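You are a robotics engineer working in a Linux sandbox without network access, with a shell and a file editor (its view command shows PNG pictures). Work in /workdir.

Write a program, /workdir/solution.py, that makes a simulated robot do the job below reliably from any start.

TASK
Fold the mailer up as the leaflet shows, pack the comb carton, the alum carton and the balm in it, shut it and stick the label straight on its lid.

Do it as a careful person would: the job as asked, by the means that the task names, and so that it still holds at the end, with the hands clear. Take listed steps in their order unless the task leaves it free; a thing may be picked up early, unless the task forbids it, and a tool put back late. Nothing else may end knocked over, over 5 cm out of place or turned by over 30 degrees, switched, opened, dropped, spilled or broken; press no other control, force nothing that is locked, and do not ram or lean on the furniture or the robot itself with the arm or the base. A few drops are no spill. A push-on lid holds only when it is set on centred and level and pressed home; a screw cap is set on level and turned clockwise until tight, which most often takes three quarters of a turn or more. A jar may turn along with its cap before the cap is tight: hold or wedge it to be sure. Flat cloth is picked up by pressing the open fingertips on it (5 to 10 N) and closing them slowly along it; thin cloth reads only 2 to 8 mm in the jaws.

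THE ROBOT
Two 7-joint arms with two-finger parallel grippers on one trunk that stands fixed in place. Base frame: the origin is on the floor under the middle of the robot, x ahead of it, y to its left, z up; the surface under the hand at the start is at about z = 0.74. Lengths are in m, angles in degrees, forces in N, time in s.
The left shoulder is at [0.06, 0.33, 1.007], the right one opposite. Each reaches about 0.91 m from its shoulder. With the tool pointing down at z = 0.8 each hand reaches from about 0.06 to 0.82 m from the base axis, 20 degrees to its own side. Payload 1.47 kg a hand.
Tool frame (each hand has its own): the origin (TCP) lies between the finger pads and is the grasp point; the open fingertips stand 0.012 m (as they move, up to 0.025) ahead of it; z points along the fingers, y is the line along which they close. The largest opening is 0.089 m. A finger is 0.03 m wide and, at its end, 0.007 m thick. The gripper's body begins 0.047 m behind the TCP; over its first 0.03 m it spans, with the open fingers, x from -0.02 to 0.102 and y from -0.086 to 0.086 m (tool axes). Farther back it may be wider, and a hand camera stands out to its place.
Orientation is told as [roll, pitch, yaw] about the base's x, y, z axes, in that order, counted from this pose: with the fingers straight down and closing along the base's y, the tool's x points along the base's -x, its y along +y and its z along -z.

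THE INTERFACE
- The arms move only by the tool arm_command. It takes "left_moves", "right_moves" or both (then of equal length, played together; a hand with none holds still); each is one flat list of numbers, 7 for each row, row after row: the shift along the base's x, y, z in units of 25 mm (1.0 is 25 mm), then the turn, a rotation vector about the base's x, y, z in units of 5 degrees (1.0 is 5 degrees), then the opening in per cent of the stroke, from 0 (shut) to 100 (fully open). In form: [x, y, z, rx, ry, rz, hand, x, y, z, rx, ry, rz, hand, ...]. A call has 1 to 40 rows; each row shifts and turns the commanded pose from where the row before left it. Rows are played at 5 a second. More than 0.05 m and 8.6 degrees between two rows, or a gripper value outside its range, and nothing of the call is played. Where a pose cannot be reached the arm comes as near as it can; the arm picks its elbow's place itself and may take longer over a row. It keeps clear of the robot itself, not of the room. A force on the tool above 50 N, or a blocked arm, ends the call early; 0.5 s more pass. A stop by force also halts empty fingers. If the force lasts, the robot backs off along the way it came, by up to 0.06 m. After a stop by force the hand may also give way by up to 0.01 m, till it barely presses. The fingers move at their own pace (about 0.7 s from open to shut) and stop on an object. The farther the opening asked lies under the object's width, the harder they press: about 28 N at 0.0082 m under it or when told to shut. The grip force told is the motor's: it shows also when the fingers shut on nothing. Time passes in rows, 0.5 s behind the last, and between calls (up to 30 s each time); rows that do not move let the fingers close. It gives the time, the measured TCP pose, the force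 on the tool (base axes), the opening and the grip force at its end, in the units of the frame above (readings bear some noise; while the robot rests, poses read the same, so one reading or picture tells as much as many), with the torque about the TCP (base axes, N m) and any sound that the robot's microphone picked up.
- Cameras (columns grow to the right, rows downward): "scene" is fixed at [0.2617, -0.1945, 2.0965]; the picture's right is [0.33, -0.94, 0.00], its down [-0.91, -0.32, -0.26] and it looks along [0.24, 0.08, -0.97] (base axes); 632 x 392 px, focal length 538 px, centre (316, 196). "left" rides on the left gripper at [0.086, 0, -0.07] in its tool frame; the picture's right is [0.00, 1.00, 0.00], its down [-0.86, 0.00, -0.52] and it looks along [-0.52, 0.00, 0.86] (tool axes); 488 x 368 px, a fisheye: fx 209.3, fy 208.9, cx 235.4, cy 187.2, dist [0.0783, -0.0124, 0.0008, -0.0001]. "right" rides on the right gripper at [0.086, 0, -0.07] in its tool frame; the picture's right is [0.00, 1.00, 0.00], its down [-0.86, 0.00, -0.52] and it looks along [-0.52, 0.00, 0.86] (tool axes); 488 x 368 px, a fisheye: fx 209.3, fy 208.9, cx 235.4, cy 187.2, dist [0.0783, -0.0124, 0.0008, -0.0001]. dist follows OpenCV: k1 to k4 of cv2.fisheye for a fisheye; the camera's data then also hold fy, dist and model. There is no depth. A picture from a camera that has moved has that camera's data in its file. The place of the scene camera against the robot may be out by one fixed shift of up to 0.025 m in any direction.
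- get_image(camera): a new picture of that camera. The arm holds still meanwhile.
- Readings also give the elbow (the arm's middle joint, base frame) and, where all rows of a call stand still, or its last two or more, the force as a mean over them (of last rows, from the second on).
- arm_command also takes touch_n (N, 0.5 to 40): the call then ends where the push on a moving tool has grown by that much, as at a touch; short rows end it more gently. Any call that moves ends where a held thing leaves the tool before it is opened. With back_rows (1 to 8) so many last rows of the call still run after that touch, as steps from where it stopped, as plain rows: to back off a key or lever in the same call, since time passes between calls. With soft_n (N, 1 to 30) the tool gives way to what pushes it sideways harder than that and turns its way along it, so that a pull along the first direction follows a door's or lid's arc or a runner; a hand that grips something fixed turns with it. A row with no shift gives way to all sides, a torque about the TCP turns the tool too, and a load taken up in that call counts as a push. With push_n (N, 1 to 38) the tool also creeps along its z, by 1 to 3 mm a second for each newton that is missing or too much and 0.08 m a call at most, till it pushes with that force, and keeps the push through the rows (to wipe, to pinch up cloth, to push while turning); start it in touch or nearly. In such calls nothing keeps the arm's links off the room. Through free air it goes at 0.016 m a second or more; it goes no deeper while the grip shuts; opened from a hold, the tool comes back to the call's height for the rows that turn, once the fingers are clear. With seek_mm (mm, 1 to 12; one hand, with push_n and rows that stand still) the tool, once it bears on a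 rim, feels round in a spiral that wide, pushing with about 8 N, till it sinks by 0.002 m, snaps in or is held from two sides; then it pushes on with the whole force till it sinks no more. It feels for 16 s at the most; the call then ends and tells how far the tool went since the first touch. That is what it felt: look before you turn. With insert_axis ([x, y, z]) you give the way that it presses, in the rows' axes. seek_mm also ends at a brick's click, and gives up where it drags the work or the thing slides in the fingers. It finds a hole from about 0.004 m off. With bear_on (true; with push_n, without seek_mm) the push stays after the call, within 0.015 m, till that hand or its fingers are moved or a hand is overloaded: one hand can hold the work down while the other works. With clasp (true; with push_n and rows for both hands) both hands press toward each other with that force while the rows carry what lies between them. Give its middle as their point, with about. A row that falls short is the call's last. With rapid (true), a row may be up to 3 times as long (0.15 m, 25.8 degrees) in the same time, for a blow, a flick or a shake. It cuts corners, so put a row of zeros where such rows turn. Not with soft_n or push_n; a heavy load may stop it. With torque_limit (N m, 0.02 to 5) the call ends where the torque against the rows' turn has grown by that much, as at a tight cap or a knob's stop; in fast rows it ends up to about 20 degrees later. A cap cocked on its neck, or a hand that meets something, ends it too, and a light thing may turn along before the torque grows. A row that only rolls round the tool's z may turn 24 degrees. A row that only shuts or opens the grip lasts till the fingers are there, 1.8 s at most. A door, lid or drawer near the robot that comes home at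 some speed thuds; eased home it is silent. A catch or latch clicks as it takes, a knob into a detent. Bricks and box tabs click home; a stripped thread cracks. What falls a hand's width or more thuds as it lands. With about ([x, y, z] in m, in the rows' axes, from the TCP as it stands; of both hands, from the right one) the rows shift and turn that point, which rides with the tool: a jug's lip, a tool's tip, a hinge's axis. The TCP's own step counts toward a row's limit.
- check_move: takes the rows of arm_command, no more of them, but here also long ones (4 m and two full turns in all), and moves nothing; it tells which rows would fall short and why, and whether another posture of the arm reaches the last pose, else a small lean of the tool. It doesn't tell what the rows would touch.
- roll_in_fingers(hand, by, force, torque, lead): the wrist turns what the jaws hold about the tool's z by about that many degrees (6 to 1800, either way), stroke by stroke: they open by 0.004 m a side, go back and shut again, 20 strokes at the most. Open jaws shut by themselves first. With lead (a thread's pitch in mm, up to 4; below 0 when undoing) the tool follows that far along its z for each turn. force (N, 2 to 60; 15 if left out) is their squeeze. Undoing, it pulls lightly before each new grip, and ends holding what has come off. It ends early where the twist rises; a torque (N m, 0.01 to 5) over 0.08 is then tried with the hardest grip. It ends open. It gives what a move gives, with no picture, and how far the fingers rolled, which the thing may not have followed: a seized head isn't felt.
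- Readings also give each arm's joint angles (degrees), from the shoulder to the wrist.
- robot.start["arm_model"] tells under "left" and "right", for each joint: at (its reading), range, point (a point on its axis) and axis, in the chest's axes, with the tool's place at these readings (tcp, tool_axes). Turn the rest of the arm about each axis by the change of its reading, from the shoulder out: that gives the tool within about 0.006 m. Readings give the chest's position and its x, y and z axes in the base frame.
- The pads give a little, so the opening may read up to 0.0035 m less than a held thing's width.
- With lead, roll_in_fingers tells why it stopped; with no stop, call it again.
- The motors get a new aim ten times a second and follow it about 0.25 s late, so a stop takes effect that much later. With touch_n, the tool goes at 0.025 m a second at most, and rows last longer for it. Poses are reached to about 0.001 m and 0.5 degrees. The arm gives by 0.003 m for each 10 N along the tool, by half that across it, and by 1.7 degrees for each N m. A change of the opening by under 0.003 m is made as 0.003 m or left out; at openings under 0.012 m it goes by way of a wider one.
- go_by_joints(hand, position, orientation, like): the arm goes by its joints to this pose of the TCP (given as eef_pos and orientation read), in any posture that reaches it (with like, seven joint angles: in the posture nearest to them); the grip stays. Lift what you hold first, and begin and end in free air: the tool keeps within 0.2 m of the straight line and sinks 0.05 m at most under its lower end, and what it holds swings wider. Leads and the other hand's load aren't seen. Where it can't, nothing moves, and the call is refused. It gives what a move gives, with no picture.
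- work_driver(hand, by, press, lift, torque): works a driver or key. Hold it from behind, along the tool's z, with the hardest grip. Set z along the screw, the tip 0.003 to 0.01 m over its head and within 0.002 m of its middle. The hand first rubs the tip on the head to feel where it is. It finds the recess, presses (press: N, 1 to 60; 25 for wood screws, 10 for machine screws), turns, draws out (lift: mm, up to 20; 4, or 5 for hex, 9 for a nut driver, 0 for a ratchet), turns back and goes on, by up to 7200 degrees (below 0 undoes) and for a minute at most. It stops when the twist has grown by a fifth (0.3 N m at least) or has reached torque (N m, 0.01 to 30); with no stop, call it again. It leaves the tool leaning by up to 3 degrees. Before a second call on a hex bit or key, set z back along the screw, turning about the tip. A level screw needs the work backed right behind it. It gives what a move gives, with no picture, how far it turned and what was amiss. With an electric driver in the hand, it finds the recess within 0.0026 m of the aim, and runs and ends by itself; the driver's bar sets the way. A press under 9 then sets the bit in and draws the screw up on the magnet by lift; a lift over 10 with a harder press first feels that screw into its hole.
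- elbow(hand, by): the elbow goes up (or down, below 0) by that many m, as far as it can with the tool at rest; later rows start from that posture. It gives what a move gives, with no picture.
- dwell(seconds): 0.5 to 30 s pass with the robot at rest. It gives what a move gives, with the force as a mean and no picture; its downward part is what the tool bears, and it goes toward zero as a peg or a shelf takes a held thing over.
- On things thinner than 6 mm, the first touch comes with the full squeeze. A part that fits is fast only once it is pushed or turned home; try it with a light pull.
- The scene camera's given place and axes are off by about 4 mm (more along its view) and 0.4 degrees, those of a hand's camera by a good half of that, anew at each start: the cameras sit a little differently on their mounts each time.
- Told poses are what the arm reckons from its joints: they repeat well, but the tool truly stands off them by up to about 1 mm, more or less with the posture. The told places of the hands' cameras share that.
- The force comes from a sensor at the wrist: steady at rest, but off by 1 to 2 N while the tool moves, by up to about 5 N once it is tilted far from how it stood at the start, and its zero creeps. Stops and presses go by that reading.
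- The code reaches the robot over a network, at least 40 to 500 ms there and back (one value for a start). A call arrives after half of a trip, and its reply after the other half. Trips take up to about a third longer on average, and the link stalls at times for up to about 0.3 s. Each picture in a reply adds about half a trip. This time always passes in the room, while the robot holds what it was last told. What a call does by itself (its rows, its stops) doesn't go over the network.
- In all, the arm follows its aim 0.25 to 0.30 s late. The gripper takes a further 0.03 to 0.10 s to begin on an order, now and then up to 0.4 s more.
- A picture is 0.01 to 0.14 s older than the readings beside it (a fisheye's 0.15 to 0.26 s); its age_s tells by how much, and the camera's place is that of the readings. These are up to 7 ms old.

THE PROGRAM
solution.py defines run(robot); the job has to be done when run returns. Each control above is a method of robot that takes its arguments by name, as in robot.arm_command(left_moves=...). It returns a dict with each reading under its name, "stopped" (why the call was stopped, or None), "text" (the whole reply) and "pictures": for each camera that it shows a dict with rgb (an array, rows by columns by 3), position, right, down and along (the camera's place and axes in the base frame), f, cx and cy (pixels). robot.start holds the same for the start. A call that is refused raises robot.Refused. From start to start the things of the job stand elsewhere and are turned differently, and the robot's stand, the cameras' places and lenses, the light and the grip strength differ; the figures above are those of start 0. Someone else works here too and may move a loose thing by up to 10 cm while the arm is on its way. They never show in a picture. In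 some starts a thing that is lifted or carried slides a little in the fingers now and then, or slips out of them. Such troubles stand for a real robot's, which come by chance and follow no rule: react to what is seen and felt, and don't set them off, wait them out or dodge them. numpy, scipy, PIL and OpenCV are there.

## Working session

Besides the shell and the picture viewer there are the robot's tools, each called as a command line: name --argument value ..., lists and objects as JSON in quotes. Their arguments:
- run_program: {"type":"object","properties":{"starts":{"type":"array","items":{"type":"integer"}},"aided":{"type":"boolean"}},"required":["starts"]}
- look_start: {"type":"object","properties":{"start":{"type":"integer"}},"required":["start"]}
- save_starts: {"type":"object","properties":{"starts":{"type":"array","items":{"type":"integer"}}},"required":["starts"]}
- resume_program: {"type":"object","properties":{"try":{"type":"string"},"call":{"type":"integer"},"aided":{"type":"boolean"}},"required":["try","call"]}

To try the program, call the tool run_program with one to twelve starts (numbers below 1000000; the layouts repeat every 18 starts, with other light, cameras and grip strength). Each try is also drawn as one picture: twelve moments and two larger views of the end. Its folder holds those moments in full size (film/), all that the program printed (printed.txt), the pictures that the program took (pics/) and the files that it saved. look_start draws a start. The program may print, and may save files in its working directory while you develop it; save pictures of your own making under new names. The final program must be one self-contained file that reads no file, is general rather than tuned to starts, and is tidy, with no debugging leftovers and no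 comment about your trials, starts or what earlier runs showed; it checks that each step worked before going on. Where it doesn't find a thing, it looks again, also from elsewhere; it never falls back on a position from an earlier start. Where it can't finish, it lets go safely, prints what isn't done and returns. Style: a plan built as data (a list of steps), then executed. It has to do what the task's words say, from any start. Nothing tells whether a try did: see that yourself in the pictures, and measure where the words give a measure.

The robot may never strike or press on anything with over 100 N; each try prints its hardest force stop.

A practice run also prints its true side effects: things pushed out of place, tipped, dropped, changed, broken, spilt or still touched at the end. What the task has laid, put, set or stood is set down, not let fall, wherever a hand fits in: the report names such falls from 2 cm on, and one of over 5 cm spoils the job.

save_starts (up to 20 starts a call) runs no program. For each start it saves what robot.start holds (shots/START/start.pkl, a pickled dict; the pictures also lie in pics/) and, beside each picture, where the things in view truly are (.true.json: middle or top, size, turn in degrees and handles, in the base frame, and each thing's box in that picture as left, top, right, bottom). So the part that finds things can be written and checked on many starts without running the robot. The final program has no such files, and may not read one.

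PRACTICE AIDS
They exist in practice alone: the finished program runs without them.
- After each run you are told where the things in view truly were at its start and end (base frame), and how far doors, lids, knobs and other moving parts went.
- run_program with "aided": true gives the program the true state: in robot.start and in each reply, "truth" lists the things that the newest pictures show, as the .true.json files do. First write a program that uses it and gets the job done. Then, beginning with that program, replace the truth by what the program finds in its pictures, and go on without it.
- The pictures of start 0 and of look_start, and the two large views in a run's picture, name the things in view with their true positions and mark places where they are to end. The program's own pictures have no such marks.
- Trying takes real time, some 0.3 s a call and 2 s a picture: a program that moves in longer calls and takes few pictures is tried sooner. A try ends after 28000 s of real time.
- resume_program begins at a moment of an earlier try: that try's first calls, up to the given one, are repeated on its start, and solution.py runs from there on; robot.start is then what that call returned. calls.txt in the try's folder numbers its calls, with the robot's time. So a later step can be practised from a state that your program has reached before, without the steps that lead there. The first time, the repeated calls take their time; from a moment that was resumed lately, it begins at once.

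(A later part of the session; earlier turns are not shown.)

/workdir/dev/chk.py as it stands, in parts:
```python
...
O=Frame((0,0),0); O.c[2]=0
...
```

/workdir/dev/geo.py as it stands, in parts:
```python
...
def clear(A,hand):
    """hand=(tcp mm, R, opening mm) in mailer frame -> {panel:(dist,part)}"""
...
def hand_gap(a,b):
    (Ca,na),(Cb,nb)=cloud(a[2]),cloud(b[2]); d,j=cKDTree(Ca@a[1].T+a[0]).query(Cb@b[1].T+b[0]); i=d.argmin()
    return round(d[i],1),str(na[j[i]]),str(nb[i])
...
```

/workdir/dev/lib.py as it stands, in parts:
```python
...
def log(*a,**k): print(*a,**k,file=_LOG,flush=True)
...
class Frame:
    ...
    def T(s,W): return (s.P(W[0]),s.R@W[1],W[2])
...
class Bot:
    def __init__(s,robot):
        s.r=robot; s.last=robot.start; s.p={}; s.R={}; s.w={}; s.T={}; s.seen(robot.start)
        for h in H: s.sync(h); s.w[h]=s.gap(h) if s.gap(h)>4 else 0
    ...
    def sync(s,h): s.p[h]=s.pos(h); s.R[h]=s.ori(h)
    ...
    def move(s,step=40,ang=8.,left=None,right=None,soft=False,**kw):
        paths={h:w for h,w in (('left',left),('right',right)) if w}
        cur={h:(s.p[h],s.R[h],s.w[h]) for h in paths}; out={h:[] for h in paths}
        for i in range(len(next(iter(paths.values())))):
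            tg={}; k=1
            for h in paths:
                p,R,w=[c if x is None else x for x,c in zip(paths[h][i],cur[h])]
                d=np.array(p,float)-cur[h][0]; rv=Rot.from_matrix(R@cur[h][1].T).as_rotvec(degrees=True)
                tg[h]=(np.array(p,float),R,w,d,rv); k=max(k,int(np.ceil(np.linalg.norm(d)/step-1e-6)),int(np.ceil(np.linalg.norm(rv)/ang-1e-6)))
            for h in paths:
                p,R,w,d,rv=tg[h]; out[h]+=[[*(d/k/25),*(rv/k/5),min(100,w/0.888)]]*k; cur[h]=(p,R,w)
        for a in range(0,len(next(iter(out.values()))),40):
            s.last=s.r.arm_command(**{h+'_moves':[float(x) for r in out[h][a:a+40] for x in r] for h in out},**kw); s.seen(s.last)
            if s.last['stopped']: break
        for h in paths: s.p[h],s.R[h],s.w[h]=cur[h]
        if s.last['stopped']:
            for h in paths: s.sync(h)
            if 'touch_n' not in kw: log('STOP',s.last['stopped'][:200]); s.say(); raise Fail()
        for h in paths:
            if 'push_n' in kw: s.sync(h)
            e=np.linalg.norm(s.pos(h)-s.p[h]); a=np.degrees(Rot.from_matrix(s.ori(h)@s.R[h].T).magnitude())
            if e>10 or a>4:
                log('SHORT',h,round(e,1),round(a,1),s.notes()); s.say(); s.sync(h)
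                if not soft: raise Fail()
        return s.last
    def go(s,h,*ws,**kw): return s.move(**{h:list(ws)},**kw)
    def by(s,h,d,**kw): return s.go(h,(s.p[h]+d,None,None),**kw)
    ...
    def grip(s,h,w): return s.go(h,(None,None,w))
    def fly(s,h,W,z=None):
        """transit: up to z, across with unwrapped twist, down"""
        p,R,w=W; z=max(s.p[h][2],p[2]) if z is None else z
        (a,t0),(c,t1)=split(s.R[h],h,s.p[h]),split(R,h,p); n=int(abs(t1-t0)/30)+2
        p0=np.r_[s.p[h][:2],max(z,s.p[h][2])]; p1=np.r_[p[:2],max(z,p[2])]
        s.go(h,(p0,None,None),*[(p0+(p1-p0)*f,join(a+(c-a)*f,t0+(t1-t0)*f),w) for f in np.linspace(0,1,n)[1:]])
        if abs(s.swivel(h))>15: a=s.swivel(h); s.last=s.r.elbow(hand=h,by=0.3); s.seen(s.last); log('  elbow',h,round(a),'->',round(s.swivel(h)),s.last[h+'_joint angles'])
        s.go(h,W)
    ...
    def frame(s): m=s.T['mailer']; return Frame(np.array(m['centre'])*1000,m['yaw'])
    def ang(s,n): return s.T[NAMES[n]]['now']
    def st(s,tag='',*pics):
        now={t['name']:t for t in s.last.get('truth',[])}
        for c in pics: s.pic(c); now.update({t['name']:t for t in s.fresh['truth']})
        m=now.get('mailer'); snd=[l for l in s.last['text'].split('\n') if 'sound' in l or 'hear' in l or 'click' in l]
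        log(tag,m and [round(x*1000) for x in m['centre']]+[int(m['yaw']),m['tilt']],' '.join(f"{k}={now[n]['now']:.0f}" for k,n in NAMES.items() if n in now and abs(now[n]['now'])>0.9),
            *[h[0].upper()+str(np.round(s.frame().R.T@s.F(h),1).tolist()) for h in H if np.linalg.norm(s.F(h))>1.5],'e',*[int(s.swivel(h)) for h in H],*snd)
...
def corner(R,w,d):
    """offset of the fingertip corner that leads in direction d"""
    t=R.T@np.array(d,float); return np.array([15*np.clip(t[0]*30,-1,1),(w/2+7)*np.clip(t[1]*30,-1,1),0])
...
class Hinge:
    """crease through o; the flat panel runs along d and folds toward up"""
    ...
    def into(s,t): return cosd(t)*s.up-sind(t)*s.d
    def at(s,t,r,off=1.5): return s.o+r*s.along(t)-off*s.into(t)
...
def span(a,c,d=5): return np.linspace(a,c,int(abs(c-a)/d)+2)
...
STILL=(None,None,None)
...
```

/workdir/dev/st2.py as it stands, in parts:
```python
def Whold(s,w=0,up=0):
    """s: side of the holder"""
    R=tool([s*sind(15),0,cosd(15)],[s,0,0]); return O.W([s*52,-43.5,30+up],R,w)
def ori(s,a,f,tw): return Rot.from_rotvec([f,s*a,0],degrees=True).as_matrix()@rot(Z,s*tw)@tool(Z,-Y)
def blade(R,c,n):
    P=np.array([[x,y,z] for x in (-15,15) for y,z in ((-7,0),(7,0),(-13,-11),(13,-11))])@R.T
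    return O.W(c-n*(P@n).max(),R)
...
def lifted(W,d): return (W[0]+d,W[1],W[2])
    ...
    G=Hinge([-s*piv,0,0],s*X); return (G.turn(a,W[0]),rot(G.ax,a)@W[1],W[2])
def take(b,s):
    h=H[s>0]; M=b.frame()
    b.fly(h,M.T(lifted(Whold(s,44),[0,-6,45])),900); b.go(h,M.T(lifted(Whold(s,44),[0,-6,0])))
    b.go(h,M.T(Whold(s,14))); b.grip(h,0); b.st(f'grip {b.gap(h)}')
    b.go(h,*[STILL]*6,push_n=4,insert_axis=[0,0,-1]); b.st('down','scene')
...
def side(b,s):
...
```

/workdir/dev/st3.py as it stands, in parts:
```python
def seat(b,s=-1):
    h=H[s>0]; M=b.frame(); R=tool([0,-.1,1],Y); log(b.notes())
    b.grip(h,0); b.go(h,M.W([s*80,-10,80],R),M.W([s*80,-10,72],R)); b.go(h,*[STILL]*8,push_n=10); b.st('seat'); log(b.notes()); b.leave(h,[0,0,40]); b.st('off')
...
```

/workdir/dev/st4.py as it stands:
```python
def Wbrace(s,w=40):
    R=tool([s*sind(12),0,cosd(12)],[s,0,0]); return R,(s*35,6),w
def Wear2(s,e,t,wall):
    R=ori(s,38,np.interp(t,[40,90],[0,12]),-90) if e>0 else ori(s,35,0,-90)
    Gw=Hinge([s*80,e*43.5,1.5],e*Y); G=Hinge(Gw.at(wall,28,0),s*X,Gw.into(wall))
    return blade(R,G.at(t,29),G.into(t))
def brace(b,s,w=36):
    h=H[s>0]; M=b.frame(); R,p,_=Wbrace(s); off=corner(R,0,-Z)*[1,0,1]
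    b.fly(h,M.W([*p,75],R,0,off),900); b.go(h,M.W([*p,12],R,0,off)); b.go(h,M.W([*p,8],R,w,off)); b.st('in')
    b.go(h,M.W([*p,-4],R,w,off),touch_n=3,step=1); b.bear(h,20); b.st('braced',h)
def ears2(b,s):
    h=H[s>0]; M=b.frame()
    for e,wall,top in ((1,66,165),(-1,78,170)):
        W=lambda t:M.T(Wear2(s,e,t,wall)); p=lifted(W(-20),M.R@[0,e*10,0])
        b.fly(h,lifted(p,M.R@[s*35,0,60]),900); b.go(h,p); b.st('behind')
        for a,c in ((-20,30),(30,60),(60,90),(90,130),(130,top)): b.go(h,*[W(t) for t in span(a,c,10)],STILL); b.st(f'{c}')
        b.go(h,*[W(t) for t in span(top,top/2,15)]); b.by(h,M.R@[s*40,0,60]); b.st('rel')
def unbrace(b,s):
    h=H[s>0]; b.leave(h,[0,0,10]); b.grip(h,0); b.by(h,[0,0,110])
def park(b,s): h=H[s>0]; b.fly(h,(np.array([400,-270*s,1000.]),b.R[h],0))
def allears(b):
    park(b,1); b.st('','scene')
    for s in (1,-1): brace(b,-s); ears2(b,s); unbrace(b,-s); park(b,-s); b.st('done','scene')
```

```bash
cd /workdir; dev/last 1 200
```

```text
/workdir/runs/031_start17
== allears from call 67
 [501, 2, 741, -88, 0] fw=76 bw=68 l=1 tf=1 lfe=-13 lbe=-1 R[2.0, 0.7, 0.5] e 0 5
in [501, 2, 741, -88, 0] fw=76 bw=67 l=1 lfe=-13 lbe=-1 rfe=-13 rbe=-1 R[1.8, 1.2, 0.8] e 1 5
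braced [502, 2, 741, -88, 0] fw=76 bw=64 l=1 lfe=-13 lbe=-1 rfe=-13 rbe=-1 L[-4.7, -5.3, 19.2] R[1.9, 1.2, 0.8] e 1 5
behind [502, 2, 741, -88, 0] fw=76 bw=59 lfe=-13 lbe=-1 rbe=-1 rlw=-2 L[-3.7, -5.9, 20.3] R[6.8, 3.6, 5.5] e 1 -11
30 [502, 2, 741, -88, 0] fw=76 bw=64 lfe=-13 lbe=-1 rbe=26 rlw=1 L[-3.7, -6.0, 20.4] R[2.3, 2.3, 0.3] e 1 -10
60 [502, 2, 741, -88, 0] fw=76 bw=64 lfe=-13 lbe=-1 rbe=61 rlw=1 L[-3.6, -5.8, 20.2] R[3.7, 2.0, 1.2] e 1 -9
90 [502, 2, 741, -88, 0] fw=76 bw=64 lfe=-13 lbe=-1 rfe=-13 rbe=89 rlw=1 L[-3.5, -5.5, 20.0] R[3.3, 1.1, 0.9] e 1 -10
130 [502, 2, 741, -88, 0] fw=76 bw=60 lfe=-13 lbe=-1 rfe=-13 rbe=118 rlw=1 L[-3.5, -5.5, 20.0] R[3.0, -0.2, 1.3] e 1 -11
165 [502, 2, 741, -88, 0] fw=76 bw=53 lfe=-13 lbe=-1 rfe=-13 rbe=144 rlw=1 L[-3.4, -5.4, 19.9] R[3.1, -0.0, 0.9] e 1 -12
rel [502, 2, 741, -88, 0] fw=76 bw=49 lfe=-13 lbe=-1 rbe=71 rlw=1 L[-3.6, -5.2, 19.8] R[2.3, 0.7, 0.3] e 1 -4
behind [502, 2, 741, -88, 0] fw=76 bw=49 lfe=-13 lbe=-1 rfe=-13 rbe=71 L[-3.1, -5.1, 19.9] R[2.1, 0.9, 0.9] e 1 -4
30 [503, 2, 741, -88, 0] fw=83 bw=49 lfe=-13 lbe=-1 rfe=18 rbe=71 L[-3.0, -4.7, 19.5] R[2.1, -0.1, 1.1] e 1 -6
60 [503, 2, 741, -87, 0] fw=82 bw=49 lfe=-13 lbe=-1 rfe=52 rbe=71 L[-2.5, -4.0, 19.1] R[3.5, -0.5, 0.2] e 1 -7
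90 [503, 2, 741, -87, 0] fw=82 bw=49 lfe=-13 lbe=-1 rfe=91 rbe=71 L[-2.5, -4.0, 19.1] R[3.8, 0.3, 0.9] e 1 -8
130 [503, 2, 741, -87, 0] fw=74 bw=49 lfe=-13 lbe=-1 rfe=130 rbe=71 L[-2.5, -4.1, 19.1] R[3.0, 1.2, 0.7] e 1 -9
170 [503, 1, 741, -87, 0] fw=60 bw=49 lfe=-12 lbe=-1 rfe=151 rbe=71 L[-2.5, -4.0, 19.1] R[3.1, 1.4, 0.8] e 1 -9
rel [503, 1, 741, -87, 0] fw=59 bw=49 lfe=-9 lbe=-1 rfe=79 rbe=71 L[-2.5, -3.7, 18.9] R[2.0, 0.9, 0.2] e 1 -2
STOP stopped in row 3 (left hand): the held thing left the tool; the commanded pose is now the measured one
  l [506.5, 28.0, 840.1] [-0.3, -11.9, -88.0] F [-0.7, -0.1, -0.6] w 0.0 [25.7, 18.7, 5.8, 117.3, 13.3, 38.6, 113.0]
  r [483.9, -148.5, 856.1] [0.1, 35.0, -88.0] F [1.3, -2.1, 0.6] w 0.0 [-22.8, 8.2, 34.2, 133.5, 46.2, 43.7, -116.3]
FAILED at call 100
```

```bash
cd /workdir/dev; python - <<'E'
s=open('st4.py').read()
s=s.replace("G=Hinge(Gw.at(wall,28,0),s*X,Gw.into(wall))\n    return blade(R,G.at(t,29),G.into(t))",
"G=Hinge(Gw.at(wall,np.interp(t,[30,90,140,170],[26,17,16,17]) if e>0 else 16,0),s*X,Gw.into(wall))\n    return blade(R,G.at(t,np.interp(t,[90,150],[29,24])),G.into(t))")
s=s.replace("(1,66,165)","(1,62,160)").replace("lifted(W(-20),M.R@[0,e*10,0])","lifted(W(-20),M.R@[s*4,e*10,0])").replace("M.R@[s*35,0,60]","M.R@[s*50,0,50]")
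open('st4.py','w').write(s)
s=open('lib.py').read()
s=s.replace("""        for h in paths: s.p[h],s.R[h],s.w[h]=cur[h]
        if s.last['stopped']:
""","""        if 'held thing left' in (s.last['stopped'] or '') and not any(s.held[h] for h in paths):
            log('  (left the tool)')
            for h in paths: s.sync(h)
            return s.move(step,ang,soft=soft,**{h:[cur[h]] for h in paths},**kw)
        for h in paths: s.p[h],s.R[h],s.w[h]=cur[h]
        if s.last['stopped']:
""").replace("s.T={}; s.seen","s.T={}; s.held={h:False for h in H}; s.seen")
open('lib.py','w').write(s)
E
cat > s/t.py <<'E'
exec(open('/workdir/dev/chk.py').read())
for f in ('st1','st2','st3','st4'): exec(open(f'/workdir/dev/{f}.py').read())
R,p,w=Wbrace(-1); L=O.W([*p,3],R,w,corner(R,w,-Z)*[1,0,1])
for e,wall,k in ((1,62,'rbe'),(-1,78,'rfe')):
  for t in (-20,0,30,60,90,120,150,170):
    W=Wear2(1,e,t,wall); c=geo.clear({'fw':78,'bw':62,k:max(t,0)},W); print(e,t,{k:(float(d),p) for k,(d,p) in c.items() if d<7},geo.hand_gap(L,W)[0])
E
./py s/t.py
```

```text
1 -20 {'table': (2.4, 'tip-'), 'rbe': (-1.4, 'pad-'), 'rlw': (6.0, 'body')} 80.0
1 0 {'table': (5.2, 'tip-'), 'rbe': (-1.5, 'pad-')} 84.4
1 30 {'rbe': (-0.1, 'pad-')} 86.1
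1 60 {'rbe': (-0.0, 'tip-')} 76.5
1 90 {'rbe': (0.1, 'tip-')} 60.2
1 120 {'rbe': (-0.0, 'tip+')} 43.3
1 150 {'bw': (6.3, 'tip+'), 'rbe': (-0.0, 'tip+')} 28.7
1 170 {'bw': (1.7, 'tip+'), 'rbe': (0.0, 'tip+'), 'rlw': (2.6, 'link+')} 23.6
-1 -20 {'table': (2.6, 'tip+'), 'rfe': (3.9, 'link+')} 78.6
-1 0 {'table': (4.8, 'tip+'), 'rfe': (-1.4, 'pad+')} 79.2
-1 30 {'rfe': (0.0, 'pad+'), 'row': (5.2, 'tip+')} 77.6
-1 60 {'rfe': (-0.0, 'tip+')} 68.7
-1 90 {'rfe': (-0.0, 'tip+')} 54.1
-1 120 {'rfe': (-0.0, 'tip-')} 40.2
-1 150 {'fw': (5.8, 'link-'), 'rfe': (-0.0, 'pad-')} 26.2
-1 170 {'fw': (0.4, 'link-'), 'rfe': (-0.0, 'pad-')} 21.2
```

```bash
cd /workdir/dev; python - <<'E'
s=open('st4.py').read()
a=s.index('def Wear2'); b=s.index('def brace')
s=s[:a]+'''def Wear2(s,e,t,wall):
    R=ori(s,38,np.interp(t,[40,90],[0,12]),-90) if e>0 else ori(s,35,np.interp(t,[90,150],[0,-6]),-90)
    Gw=Hinge([s*80,e*43.5,1.5],e*Y); G=Hinge(Gw.at(wall,np.interp(t,[-20,30,90,140,170],[34,26,17,16,17] if e>0 else [24,20,17,17,17]),0),s*X,Gw.into(wall))
    return blade(R,G.at(t,np.interp(t,[90,150],[29,25])),G.into(t))
'''+s[b:]
open('st4.py','w').write(s)
E
./py s/t.py; ./mk 67 allears
```

```text
1 -20 {'rbe': (0.1, 'pad-'), 'rlw': (3.1, 'body')} 83.4
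1 0 {'rbe': (-1.5, 'pad-')} 86.3
1 30 {'rbe': (-0.1, 'pad-')} 86.1
1 60 {'rbe': (-0.0, 'tip-')} 76.5
1 90 {'rbe': (0.1, 'tip-')} 60.2
1 120 {'rbe': (-0.0, 'tip+')} 43.2
1 150 {'bw': (6.8, 'tip+'), 'rbe': (-0.0, 'tip+')} 27.9
1 170 {'bw': (1.9, 'tip+'), 'rbe': (-0.0, 'tip+'), 'rlw': (2.5, 'link+')} 22.7
-1 -20 {'rfe': (6.9, 'pad+')} 80.9
-1 0 {'rfe': (-1.4, 'pad+')} 81.0
-1 30 {'rfe': (0.0, 'pad+')} 78.7
-1 60 {'rfe': (-0.0, 'tip+')} 69.3
-1 90 {'rfe': (-0.0, 'tip+')} 54.3
-1 120 {'rfe': (-0.0, 'tip-')} 39.5
-1 150 {'rfe': (-0.0, 'tip-')} 24.0
-1 170 {'fw': (0.7, 'pad-'), 'rfe': (-0.0, 'pad-')} 16.8
```

resume_program --try "025_start17" --call 67 --aided true

```text
start 17: the program ran to its end; ended at 246 s after 57 calls; force stops 1, the hardest at 50 N; side effects: order box is still touched; picture: runs/032_start17/film.png
truly, at the start (base frame, m): mailer middle [0.523, 0.006, 0.741], turned -84.0 degrees; comb carton middle [0.725, 0.213, 0.748], turned 43.0 degrees; mailer inside top [0.527, 0.006, 0.743], turned -84.0 degrees; alum carton middle [0.626, 0.296, 0.748], turned 26.0 degrees; balm middle [0.421, 0.208, 0.748], turned -79.0 degrees; label middle [0.534, -0.373, 0.815], turned -97.0 degrees; mailer left inner wall middle [0.505, 0.192, 0.741], turned to -0.0 degrees (shut 90.0, open 0.0); mailer left wall top middle [0.508, 0.157, 0.741], turned to -0.0 degrees (shut 90.0, open 0.0); mailer left outer wall middle [0.512, 0.121, 0.741], turned to -0.0 degrees (shut 90.0, open 0.0); mailer left front ear middle [0.44, 0.097, 0.741], turned to -0.0 degrees (shut 90.0, open 0.0); mailer left back ear middle [0.587, 0.112, 0.741], turned to 0.0 degrees (shut 90.0, open 0.0); mailer right front ear middle [0.459, -0.1, 0.741],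 turned to -0.0 degrees (shut 90.0, open 0.0); mailer front wall middle [0.448, -0.002, 0.741], turned to 0.0 degrees (shut 90.0, open 0.0); mailer left lid wing middle [0.662, 0.116, 0.741], turned to 0.0 degrees (shut 90.0, open 0.0); mailer right outer wall middle [0.535, -0.109, 0.741], turned to -0.0 degrees (shut 90.0, open 0.0); mailer right wall top middle [0.539, -0.145, 0.741], turned to -0.0 degrees (shut 90.0, open 0.0)
truly, at the end (base frame, m): mailer middle [0.517, 0.0, 0.741], turned -89.0 degrees; comb carton middle [0.725, 0.213, 0.748], turned 43.0 degrees; mailer inside top [0.521, 0.0, 0.743], turned -89.0 degrees; alum carton middle [0.626, 0.296, 0.748], turned 26.0 degrees; label middle [0.534, -0.373, 0.815], turned -97.0 degrees; mailer left front ear middle [0.453, 0.097, 0.766], turned to -8.9 degrees (shut 90.0, open 0.0); mailer back wall middle [0.578, 0.001, 0.769], turned to 56.4 degrees (shut 90.0, open 0.0); mailer front wall middle [0.457, -0.001, 0.769], turned to 59.3 degrees (shut 90.0, open 0.0); mailer right back ear middle [0.563, -0.083, 0.777], turned to 77.6 degrees (shut 90.0, open 0.0); mailer right front ear middle [0.475, -0.083, 0.777], turned to 81.9 degrees (shut 90.0, open 0.0); mailer right outer wall middle [0.519, -0.116, 0.742], turned to 0.5 degrees (shut 90.0, open 0.0); mailer left outer wall middle [0.515, 0.116, 0.742], turned to 0.5 degrees (shut 90.0, open 0.0); mailer left wall top middle [0.514, 0.152, 0.742], turned to -0.6 degrees (shut 90.0, open 0.0); mailer left back ear middle [0.56, 0.084, 0.777], turned to 79.0 degrees (shut 90.0, open 0.0); mailer left inner wall middle [0.514, 0.187, 0.742], turned to 0.4 degrees (shut 90.0, open 0.0); mailer lid middle [0.619, 0.002, 0.831], turned to -0.0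 degrees (shut 90.0, open 0.0)
truly, parts that move: mailer left inner wall turns from 90 (shut) to 0 (open) degrees: -0 at the start, -0 to 0.6 on the way, 0.4 at the end; mailer left wall top turns from 90 (shut) to 0 (open) degrees: -0 at the start, -0.6 to -0 on the way, -0.6 at the end; mailer left outer wall turns from 90 (shut) to 0 (open) degrees: -0 at the start, -0 to 0.5 on the way, 0.5 at the end; mailer left front ear turns from 90 (shut) to 0 (open) degrees: -0 at the start, -13.1 to -0 on the way, -8.9 at the end; mailer left back ear turns from 90 (shut) to 0 (open) degrees: 0 at the start, -1.1 to 151.4 on the way, 79 at the end; mailer right front ear turns from 90 (shut) to 0 (open) degrees: -0 at the start, -13.1 to 156.3 on the way, 81.9 at the end; mailer front wall turns from 90 (shut) to 0 (open) degrees: 0 at the start, 0 to 82.2 on the way, 59.3 at the end; mailer left lid wing turns from 90 (shut) to 0 (open) degrees: 0 at the start, -1.8 to 1.4 on the way, 1.4 at the end
```

```bash
cd /workdir; dev/last 1 200 | sed -e 's/\[[-0-9, ]*\] //' 
```

```text
/workdir/runs/032_start17
== allears from call 67
 fw=76 bw=68 l=1 tf=1 lfe=-13 lbe=-1 R[1.9, 0.7, 0.4] e 0 5
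in fw=76 bw=66 l=1 lfe=-13 lbe=-1 rfe=-13 rbe=-1 R[1.9, 0.9, 1.1] e 1 5
braced fw=76 bw=64 l=1 lfe=-13 lbe=-1 rfe=-13 rbe=-1 L[-4.7, -5.6, 20.5] R[2.0, 0.9, 1.2] e 1 5
behind fw=76 bw=64 l=1 lfe=-13 lbe=-1 rbe=-1 rlw=1 L[-4.2, -5.3, 20.3] R[2.2, 0.7, 0.7] e 1 -10
30 fw=76 bw=64 lfe=-13 lbe=-1 rbe=22 rlw=1 L[-4.1, -4.8, 19.7] R[3.5, 1.5, 0.2] e 1 -10
60 fw=76 bw=64 lbe=-1 rfe=-13 rbe=58 rlw=1 L[-4.1, -5.0, 20.0] R[3.0, 1.7, 1.0] e 1 -10
90 fw=76 bw=64 lbe=-1 rfe=-13 rbe=88 rlw=1 L[-4.1, -5.0, 20.0] R[3.7, 1.2, 1.1] e 1 -11
130 fw=76 bw=63 lfe=-13 lbe=-1 rfe=-13 rbe=125 rlw=1 L[-3.9, -4.7, 19.8] R[2.9, 0.2, 1.4] e 1 -12
160 fw=76 bw=58 lfe=-13 lbe=-1 rfe=-13 rbe=149 rlw=1 L[-4.0, -4.6, 19.7] R[2.9, 0.6, 1.7] e 1 -13
rel fw=76 bw=58 lfe=-13 lbe=-1 rbe=78 rlw=1 L[-4.2, -4.6, 19.5] R[2.2, 0.9, 1.0] e 1 -5
behind fw=76 bw=58 lfe=-13 lbe=-1 rfe=-13 rbe=78 L[-3.5, -4.6, 19.6] R[2.1, 0.9, 0.9] e 1 -4
30 fw=82 bw=58 lfe=-13 lbe=-1 rfe=18 rbe=78 L[-3.4, -4.3, 19.5] R[2.6, -0.2, -0.2] e 1 -6
60 fw=82 bw=58 lfe=-13 lbe=-1 rfe=52 rbe=78 L[-3.0, -3.5, 19.0] R[2.7, -1.0, -0.1] e 1 -7
90 fw=82 bw=58 lfe=-13 lbe=-1 rfe=90 rbe=78 L[-3.0, -3.5, 19.1] R[3.8, 0.1, 0.8] e 1 -9
130 fw=76 bw=58 lfe=-13 lbe=-1 rfe=130 rbe=78 L[-3.1, -3.9, 19.3] R[3.0, 1.3, 1.1] e 1 -9
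170 fw=61 bw=58 lfe=-13 lbe=-1 rfe=156 rbe=78 L[-3.0, -3.8, 19.1] R[2.8, 2.2, 1.7] e 1 -10
rel fw=61 bw=58 lfe=-13 lbe=-1 rfe=82 L[-3.3, -3.8, 19.2] R[1.9, 1.5, 0.7] e 1 -3
  (left the tool)
done fw=61 bw=59 tf=1 rfe=82 rbe=78 rlw=1 R[1.9, 1.2, 0.5] e 5 -3
in fw=61 bw=59 lfe=-13 lbe=-1 rfe=82 rbe=78 rlw=1 e 5 -9
braced fw=61 bw=59 lfe=-13 lbe=-1 rfe=82 rbe=78 rlw=1 R[4.6, -5.4, 20.2] e 5 -9
behind fw=61 bw=59 lbe=-1 llw=-2 rfe=82 rbe=78 L[-2.9, -0.2, 1.2] R[4.5, -5.1, 19.6] e -11 -9
30 fw=61 bw=65 lbe=21 llw=1 rfe=82 rbe=78 R[4.6, -5.4, 20.0] e -10 -9
60 fw=61 bw=66 lbe=57 llw=1 rfe=82 rbe=78 R[4.5, -5.2, 20.0] e -8 -9
90 fw=61 bw=65 lfe=-13 lbe=91 llw=1 rfe=82 rbe=78 R[4.3, -5.0, 19.9] e -7 -9
130 fw=61 bw=63 lfe=-13 lbe=128 llw=1 rfe=82 rbe=78 L[-0.3, -1.7, 0.7] R[4.1, -4.8, 19.7] e -7 -9
160 fw=61 bw=57 lfe=-13 lbe=151 llw=1 rfe=82 rbe=78 L[-0.2, -1.6, 0.2] R[4.3, -4.7, 19.7] e -7 -9
rel fw=61 bw=56 lbe=79 llw=1 rfe=82 rbe=78 R[3.3, -4.6, 19.5] e -5 -9
STOP stopped in row 2 (left hand): the force on the tool passed its limit at 50 N (the readings are from after the stop); the commanded pose is now the measured one
  l [424.4, 128.0, 787.7] [0.7, 34.8, 90.9] F [-1.2, -0.2, 0.1] w 0.0 [25.8, 9.3, -7.6, 143.4, 69.0, 36.9, -131.3]
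  r [522.9, -23.4, 769.5] [0.0, -12.0, 90.9] F [0.0, -0.5, 1.6] w 36.0 [13.3, 30.8, 18.4, 114.6, 2.6, 30.2, 115.8]
FAILED at call 124
```

```bash
cd /workdir/dev; python - <<'E'
s=open('st4.py').read()
a=s.index('def ears2'); b=s.index('def unbrace')
s=s[:a]+'''def Wfear(s,t):
    G=Hinge([s*80,-43.5,27],s*X,Y); return blade(ori(s,35,0,-90),G.at(t,29),G.into(t))
def ear(b,s,e):
    h=H[s>0]; M=b.frame(); top=160 if e>0 else 172; wall=b.ang('bw')-2
    W=lambda t:M.T(Wear2(s,e,t,wall if t<0 else np.interp(t,[0,30],[wall,63])) if e>0 else Wfear(s,t)); p=lifted(W(-20),M.R@[s*4,e*10,0])
    b.fly(h,lifted(p,M.R@[s*50,0,50]),900); b.go(h,p); b.st('behind')
    for a,c in ((-20,90),(90,top)): b.go(h,*[W(t) for t in span(a,c,10)],STILL); b.st(f'{c}')
    b.go(h,*[W(t) for t in span(top,top/2,15)]); b.by(h,M.R@[s*40,0,60]); b.st('rel')
'''+s[b:]
a=s.index('def allears')
s=s[:a]+'''def letgo(b,s): h=H[s>0]; b.grip(h,40); b.by(h,b.R[h][:,2]*-80); b.st('let go','scene')
def allears(b):
    park(b,1); b.st('','scene')
    brace(b,-1); ear(b,1,1); unbrace(b,-1); take(b,-1); b.by('left',[-45,0,0],step=10); b.st('moved','scene'); ear(b,1,-1); letgo(b,-1); park(b,-1)
    brace(b,1); ear(b,-1,1); unbrace(b,1); take(b,1); ear(b,-1,-1)
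def side1(b): side(b,-1); seat(b,-1); letgo(b,1); park(b,1)
def side2(b): take(b,-1,38); side(b,1); seat(b,1)
'''
open('st4.py','w').write(s)
s=open('st2.py').read()
s=s.replace("def Whold(s,w=0,up=0):","def Whold(s,w=0,u=52):").replace("[s*52,-43.5,30+up]","[s*u,-43.5,30]").replace("def take(b,s):","def take(b,s,u=52):").replace("Whold(s,44)","Whold(s,44,u)").replace("Whold(s,14)","Whold(s,14,u)")
open('st2.py','w').write(s)
E
./mk 67 allears,side1,side2
```

```text
(no output)
```

resume_program --try "025_start17" --call 67 --aided true

```text
start 17: the program ran to its end; ended at 365 s after 136 calls; force stops 0; side effects: order box front is still touched; picture: runs/033_start17/film.png
truly, at the start (base frame, m): mailer middle [0.523, 0.006, 0.741], turned -84.0 degrees; comb carton middle [0.725, 0.213, 0.748], turned 43.0 degrees; mailer inside top [0.527, 0.006, 0.743], turned -84.0 degrees; alum carton middle [0.626, 0.296, 0.748], turned 26.0 degrees; balm middle [0.421, 0.208, 0.748], turned -79.0 degrees; label middle [0.534, -0.373, 0.815], turned -97.0 degrees; mailer left inner wall middle [0.505, 0.192, 0.741], turned to -0.0 degrees (shut 90.0, open 0.0); mailer left wall top middle [0.508, 0.157, 0.741], turned to -0.0 degrees (shut 90.0, open 0.0); mailer left outer wall middle [0.512, 0.121, 0.741], turned to -0.0 degrees (shut 90.0, open 0.0); mailer left front ear middle [0.44, 0.097, 0.741], turned to -0.0 degrees (shut 90.0, open 0.0); mailer left back ear middle [0.587, 0.112, 0.741], turned to 0.0 degrees (shut 90.0, open 0.0); mailer right front ear middle [0.459, -0.1, 0.741], turned to -0.0 degrees (shut 90.0, open 0.0); mailer front wall middle [0.448, -0.002, 0.741], turned to 0.0 degrees (shut 90.0, open 0.0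); mailer left lid wing middle [0.662, 0.116, 0.741], turned to 0.0 degrees (shut 90.0, open 0.0); mailer right outer wall middle [0.535, -0.109, 0.741], turned to -0.0 degrees (shut 90.0, open 0.0); mailer right wall top middle [0.539, -0.145, 0.741], turned to -0.0 degrees (shut 90.0, open 0.0)
truly, at the end (base frame, m): mailer middle [0.462, 0.002, 0.742], turned -88.0 degrees; comb carton middle [0.725, 0.213, 0.748], turned 43.0 degrees; mailer inside top [0.466, 0.002, 0.743], turned -88.0 degrees; alum carton middle [0.626, 0.296, 0.748], turned 26.0 degrees; balm middle [0.386, 0.209, 0.748], turned -81.0 degrees; label middle [0.534, -0.373, 0.815], turned -97.0 degrees; mailer front wall middle [0.418, 0.0, 0.774], turned to 89.9 degrees (shut 90.0, open 0.0); mailer left inner wall middle [0.459, 0.078, 0.776], turned to 95.0 degrees (shut 90.0, open 0.0); mailer left wall top middle [0.459, 0.082, 0.807], turned to 84.3 degrees (shut 90.0, open 0.0); mailer left outer wall middle [0.459, 0.085, 0.774], turned to 89.6 degrees (shut 90.0, open 0.0); mailer right wall top middle [0.465, -0.078, 0.807], turned to 86.3 degrees (shut 90.0, open 0.0); mailer right inner wall middle [0.464, -0.075, 0.775], turned to 93.0 degrees (shut 90.0, open 0.0); mailer right outer wall middle [0.465, -0.082, 0.774], turned to 89.6 degrees (shut 90.0, open 0.0); mailer left back ear middle [0.502, 0.083, 0.778], turned to 89.1 degrees (shut 90.0, open 0.0); mailer right back ear middle [0.508, -0.077, 0.778], turned to 89.1 degrees (shut 90.0, open 0.0); mailer back wall middle [0.522, 0.004, 0.769], turned to 58.9 degrees (shut 90.0, open 0.0)
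truly, parts that move: mailer left inner wall turns from 90 (shut) to 0 (open) degrees: -0 at the start, -0 to 108.7 on the way, 95 at the end; mailer left wall top turns from 90 (shut) to 0 (open) degrees: -0 at the start, -0.6 to 99 on the way, 84.3 at the end; mailer left outer wall turns from 90 (shut) to 0 (open) degrees: -0 at the start, -0 to 90.4 on the way, 89.6 at the end; mailer left front ear turns from 90 (shut) to 0 (open) degrees: -0 at the start, -13.1 to 163.1 on the way, 89.3 at the end; mailer left back ear turns from 90 (shut) to 0 (open) degrees: 0 at the start, -1.1 to 152.4 on the way, 89.1 at the end; mailer right front ear turns from 90 (shut) to 0 (open) degrees: -0 at the start, -13.1 to 167.3 on the way, 89.3 at the end; mailer front wall turns from 90 (shut) to 0 (open) degrees: 0 at the start, 0 to 90.3 on the way, 89.9 at the end; mailer left lid wing turns from 90 (shut) to 0 (open) degrees: 0 at the start, 0 to 0.4 on the way, 0.4 at the end
```

```bash
cd /workdir; dev/last 1 200 | sed -e 's/, /,/g' 
```

```text
/workdir/runs/033_start17
== allears from call 67
 [501,2,741,-88,0] fw=76 bw=68 l=1 tf=1 lfe=-13 lbe=-1 R[1.9,0.7,0.4] e 0 5
in [501,2,741,-88,0] fw=76 bw=66 l=1 lfe=-13 lbe=-1 rfe=-13 rbe=-1 R[2.0,0.8,1.1] e 1 5
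braced [502,2,741,-88,0] fw=76 bw=64 l=1 lfe=-13 lbe=-1 rfe=-13 rbe=-1 L[-4.9,-5.7,20.6] R[2.0,0.9,1.1] e 1 5
behind [502,2,741,-88,0] fw=76 bw=63 l=1 lfe=-13 lbe=-1 rbe=-1 rlw=1 L[-4.5,-5.4,20.3] R[2.1,1.0,0.6] e 1 -11
90 [502,2,741,-88,0] fw=76 bw=64 lbe=-1 rfe=-13 rbe=88 rlw=1 L[-4.5,-5.2,20.3] R[3.4,0.7,0.4] e 1 -11
160 [502,2,741,-88,0] fw=76 bw=58 lfe=-13 lbe=-1 rfe=-13 rbe=149 rlw=1 L[-4.4,-5.0,19.8] R[3.5,0.4,1.0] e 1 -13
rel [502,2,741,-88,0] fw=76 bw=58 lfe=-13 lbe=-1 rbe=78 rlw=1 L[-4.3,-5.3,20.2] R[2.4,0.6,0.2] e 1 -5
  (left the tool)
grip 2.8 [504,3,742,-88,1] fw=89 lfe=-13 lbe=-1 rbe=77 rlw=1 R[2.0,1.1,0.5] e 0 -5
down [505,3,742,-88,0] fw=90 lfe=-13 lbe=-1 rfe=-13 rbe=77 rlw=1 L[0.6,-0.6,3.3] R[2.1,1.0,0.5] e 0 -5
moved [461,3,741,-88,0] fw=89 bw=58 lfe=-13 lbe=-1 rbe=77 rlw=1 L[0.4,0.9,2.5] R[2.1,1.3,0.7] e 0 -5
behind [460,3,742,-88,0] fw=90 bw=58 lfe=-13 lbe=-1 rfe=-13 rbe=77 L[1.2,-0.0,3.6] R[1.8,1.0,0.8] e 0 0
90 [461,5,742,-88,0] fw=90 bw=58 lfe=-13 lbe=-1 rfe=85 rbe=77 L[-0.4,0.8,3.9] R[3.4,0.2,0.6] e 0 -6
172 [460,4,742,-89,0] fw=90 bw=58 lfe=-13 lbe=-1 rfe=167 rbe=77 L[-2.2,-1.1,5.7] R[2.2,2.1,1.0] e 0 -7
rel [460,3,742,-88,0] fw=90 bw=58 lfe=-13 lbe=-1 rfe=87 rbe=77 L[0.3,0.2,3.7] R[1.5,1.2,0.4] e 0 0
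let go [460,4,741,-88,0] fw=77 lfe=-13 lbe=-1 rfe=87 rbe=77 rlw=1 R[1.6,1.2,1.0] e 0 0
in [460,4,741,-88,0] fw=77 bw=58 lfe=-13 lbe=-1 rfe=87 rbe=77 rlw=1 e 6 -14
braced [460,4,741,-88,0] fw=77 bw=58 lfe=-13 lbe=-1 rfe=87 rbe=77 rlw=1 R[5.3,-5.6,19.9] e 6 -14
behind [460,4,741,-88,0] fw=77 bw=58 lbe=-1 rfe=87 rbe=77 R[4.1,-4.7,19.1] e -13 -14
90 [460,4,741,-88,0] fw=77 bw=65 lfe=-13 lbe=90 rfe=87 rbe=77 R[4.4,-4.9,19.4] e -7 -14
160 [461,4,741,-88,0] fw=77 bw=60 lfe=-13 lbe=152 rfe=87 rbe=77 L[-0.4,-1.4,0.5] R[4.2,-4.6,19.4] e -9 -14
rel [461,4,741,-88,0] fw=77 bw=59 lbe=79 rfe=87 rbe=77 R[4.2,-4.6,19.4] e -3 -14
  (left the tool)
grip 2.8 [462,3,742,-88,0] fw=90 lfe=-13 lbe=79 rfe=87 rbe=77 e -3 -7
down [462,3,742,-88,0] fw=90 lfe=-13 lbe=79 rfe=87 rbe=77 R[1.5,-0.4,3.3] e -3 -7
behind [462,2,742,-88,0] fw=90 bw=59 lfe=-13 rfe=87 rbe=77 R[1.0,-0.1,3.2] e -3 -7
90 [463,1,742,-88,0] fw=90 lfe=84 lbe=79 rfe=87 rbe=77 L[-0.9,-1.6,-0.4] R[2.4,1.5,3.1] e -7 -6
172 [460,2,741,-87,0] fw=90 bw=59 lfe=163 lbe=79 rfe=87 rbe=77 L[-3.4,1.7,0.7] R[3.6,-1.2,4.9] e -7 -6
rel [461,3,741,-88,0] fw=90 lfe=86 lbe=79 rfe=87 rbe=77 R[1.5,-0.3,4.6] e -1 -7
== side1 from call 141
rolled [461,0,772,-88,17] fw=77 bw=59 lfe=86 rfe=87 rbe=77 row=7 rwt=2 riw=2 R[1.3,0.7,0.5] e -1 -3
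under [460,0,772,-88,17] fw=77 bw=59 lfe=86 rfe=87 rbe=77 row=7 rwt=2 e -5 -3
flat [463,2,742,-88,0] fw=90 bw=59 lfe=86 low=30 lwt=10 liw=9 rfe=87 rbe=77 rwt=1 R[1.4,-0.0,2.8] e -4 -6
60 w0 [463,2,742,-88,0] fw=90 lfe=86 lbe=79 low=56 lwt=7 liw=6 rfe=87 rbe=77 rwt=1 R[0.8,0.4,3.3] e -2 -6
90 w0 [462,2,742,-88,0] fw=90 lfe=89 lbe=87 low=86 lwt=6 liw=5 rfe=87 rbe=77 rwt=1 R[0.7,0.1,3.7] e -1 -6
140 w48 [462,2,742,-88,0] fw=90 lfe=90 lbe=90 low=90 lwt=38 liw=13 rfe=87 rbe=77 rwt=1 R[1.3,0.4,3.0] e -2 -6
180 w57 [462,2,742,-88,0] fw=90 lfe=89 lbe=89 low=89 lwt=81 liw=10 rfe=87 rbe=77 rwt=1 R[0.8,0.4,2.8] e -2 -6
225 w40 [462,2,741,-88,0] fw=90 bw=59 lfe=89 lbe=89 low=89 lwt=99 liw=38 rfe=87 rbe=77 L[1.0,-0.8,1.7] R[1.4,-0.1,3.3] e -3 -6
245 w33 [462,2,741,-88,0] fw=90 bw=59 lfe=89 lbe=89 low=89 lwt=99 liw=56 rfe=87 rbe=77 L[1.6,0.5,0.6] R[0.3,-0.0,3.5] e -5 -7
255 w26 [462,3,742,-88,0] fw=90 bw=59 lfe=89 lbe=89 low=89 lwt=98 liw=63 rfe=87 rbe=77 L[3.5,0.1,-0.8] R[-0.7,0.0,3.2] e -5 -7
265 w21 [462,5,742,-88,1] fw=90 bw=59 lfe=89 lbe=89 low=89 lwt=89 liw=76 rfe=87 rbe=77 L[5.0,0.0,0.0] R[-3.1,-0.3,2.9] e -4 -7
275 w12 [462,5,741,-88,0] fw=90 lfe=89 lbe=89 low=90 lwt=70 liw=107 rfe=87 rbe=77 rwt=1 L[2.4,-1.8,6.0] R[-4.3,0.8,1.5] e -4 -7
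pinch 9.299999999999999 [463,4,741,-88,0] fw=90 lfe=89 lbe=90 low=90 lwt=71 liw=109 rfe=87 rbe=77 rwt=1 L[1.8,-2.9,6.6] R[-3.2,0.9,1.8] e -4 -7
open [462,2,742,-88,0] fw=90 lfe=89 lbe=89 low=90 lwt=79 liw=100 rfe=87 rbe=77 rwt=1 R[-0.3,0.3,3.2] e -4 -7
up [462,2,742,-88,0] fw=90 lfe=89 lbe=89 low=90 lwt=80 liw=99 rfe=87 rbe=77 rwt=1 R[0.5,0.2,3.0] e 0 -7
[]
seat [462,2,741,-88,0] fw=90 lfe=90 lbe=90 low=90 lwt=84 liw=95 rfe=87 rbe=77 L[-0.0,-3.0,9.3] R[0.9,0.4,3.5] e -3 -7
[]
off [462,2,742,-88,0] fw=90 lfe=89 lbe=89 low=90 lwt=84 liw=95 rfe=87 rbe=77 rwt=1 R[0.6,0.6,2.9] e -1 -7
let go [462,2,741,-88,0] fw=90 lfe=89 lbe=89 low=90 lwt=84 liw=95 rfe=87 rbe=77 e -1 1
== side2 from call 171
grip 2.8 [461,2,742,-88,0] fw=90 bw=59 lfe=89 lbe=89 low=90 lwt=84 liw=95 rfe=87 e -6 6
down [461,2,742,-88,0] fw=90 bw=59 lfe=89 lbe=89 low=90 lwt=84 liw=95 rfe=87 L[1.0,0.1,2.3] e -6 6
rolled [461,8,772,-88,22] fw=90 bw=59 lfe=89 lbe=89 low=90 lwt=84 liw=95 rfe=87 rwt=1 riw=1 L[0.8,-1.1,3.7] R[2.1,0.8,0.7] e -5 0
under [461,8,772,-88,22] fw=90 bw=59 lbe=89 low=90 lwt=84 liw=95 rfe=87 rwt=1 riw=1 L[1.0,-0.9,3.6] R[1.7,1.0,1.1] e -5 1
flat [462,3,742,-88,0] fw=90 bw=59 lbe=89 low=90 lwt=84 liw=95 rfe=87 row=49 rwt=7 riw=6 L[-2.0,-1.2,5.1] R[2.8,1.7,0.2] e -6 1
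60 w0 [462,3,742,-88,0] fw=90 lbe=89 low=90 lwt=84 liw=95 rfe=87 rbe=77 row=57 rwt=7 riw=6 L[-1.9,-1.1,5.2] R[2.2,1.4,0.2] e -6 1
90 w0 [462,3,742,-88,0] fw=90 lbe=89 low=90 lwt=84 liw=95 rfe=89 rbe=87 row=86 rwt=5 riw=4 L[-1.2,-0.9,4.8] R[3.0,1.2,0.7] e -6 1
140 w48 [462,3,742,-88,0] fw=90 lbe=89 low=90 lwt=84 liw=95 rfe=90 rbe=90 row=90 rwt=34 riw=13 L[-1.0,-0.7,4.9] R[2.4,0.6,2.0] e -6 1
180 w55 [462,3,741,-88,0] fw=90 lbe=89 low=90 lwt=84 liw=95 rfe=90 rbe=90 row=90 rwt=75 riw=10 L[-1.2,-1.0,4.9] R[2.0,0.0,1.1] e -6 0
225 w43 [462,2,741,-88,0] fw=90 lbe=89 low=90 lwt=84 liw=95 rfe=89 rbe=89 row=89 rwt=99 riw=33 L[-0.5,-0.7,4.6] e -6 0
245 w33 [462,2,742,-88,0] fw=90 lbe=89 low=90 lwt=84 liw=95 rfe=89 rbe=89 row=89 rwt=98 riw=54 L[0.2,-0.7,4.2] R[-0.4,-0.7,1.7] e -6 0
255 w26 [462,1,741,-88,0] fw=90 lbe=89 low=90 lwt=84 liw=95 rfe=89 rbe=89 row=89 rwt=98 riw=63 L[1.4,-0.7,4.4] R[-1.8,-1.0,-0.2] e -6 0
265 w21 [462,-1,742,-88,0] fw=90 lbe=89 low=90 lwt=84 liw=95 rfe=89 rbe=89 row=89 rwt=92 riw=72 L[4.7,-0.6,2.7] R[-4.6,-0.7,-0.1] e -6 0
275 w15 [462,-1,741,-88,0] fw=90 lbe=89 low=90 lwt=84 liw=95 rfe=89 rbe=89 row=89 rwt=75 riw=97 L[5.7,-0.2,2.8] R[-5.0,-2.3,7.1] e -6 0
pinch 15.2 [462,-1,741,-88,0] fw=90 lbe=89 low=90 lwt=84 liw=95 rfe=89 rbe=89 row=89 rwt=75 riw=97 L[5.5,0.3,1.5] R[-4.4,-3.0,8.1] e -6 0
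open [462,1,742,-88,0] fw=90 bw=59 lbe=89 low=90 lwt=84 liw=95 rfe=89 rbe=89 row=90 rwt=80 riw=99 L[1.0,-0.5,3.7] e -6 0
up [462,2,742,-88,0] fw=90 bw=59 lbe=89 low=90 lwt=84 liw=95 rfe=89 rbe=89 rlw=1 row=90 rwt=80 riw=99 L[0.1,-0.9,4.5] e -6 0 heard: click
[]
seat [462,2,741,-88,0] fw=90 bw=59 lbe=89 low=90 lwt=84 liw=95 rbe=90 rlw=1 row=90 rwt=86 riw=93 L[0.5,-0.3,4.0] R[1.4,-3.0,9.2] e -6 0
[]
off [462,2,742,-88,0] fw=90 bw=59 lbe=89 low=90 lwt=84 liw=95 rbe=89 rlw=1 row=90 rwt=86 riw=93 L[0.5,-0.3,4.2] e -6 0
== end at call 203
```

```bash
cd /workdir/runs/033_start17; grep -n -i -E "click|heard|taken" calls.txt printed.txt | cut -c1-300; sed -n '160,170p' calls.txt | cut -c1-200; ls pics | tail -8
```

```text
160 303.1 s arm_command
161 303.4 s get_image
162 303.6 s get_image
163 305.7 s arm_command
164 306.8 s arm_command
165 309.0 s arm_command
166 310.2 s arm_command
167 311.5 s arm_command
168 312.7 s arm_command
169 312.8 s get_image
170 316.1 s arm_command
217_right.json
217_right.png
231_left.json
231_left.png
234_right.json
234_right.png
235_scene.json
235_scene.png
```

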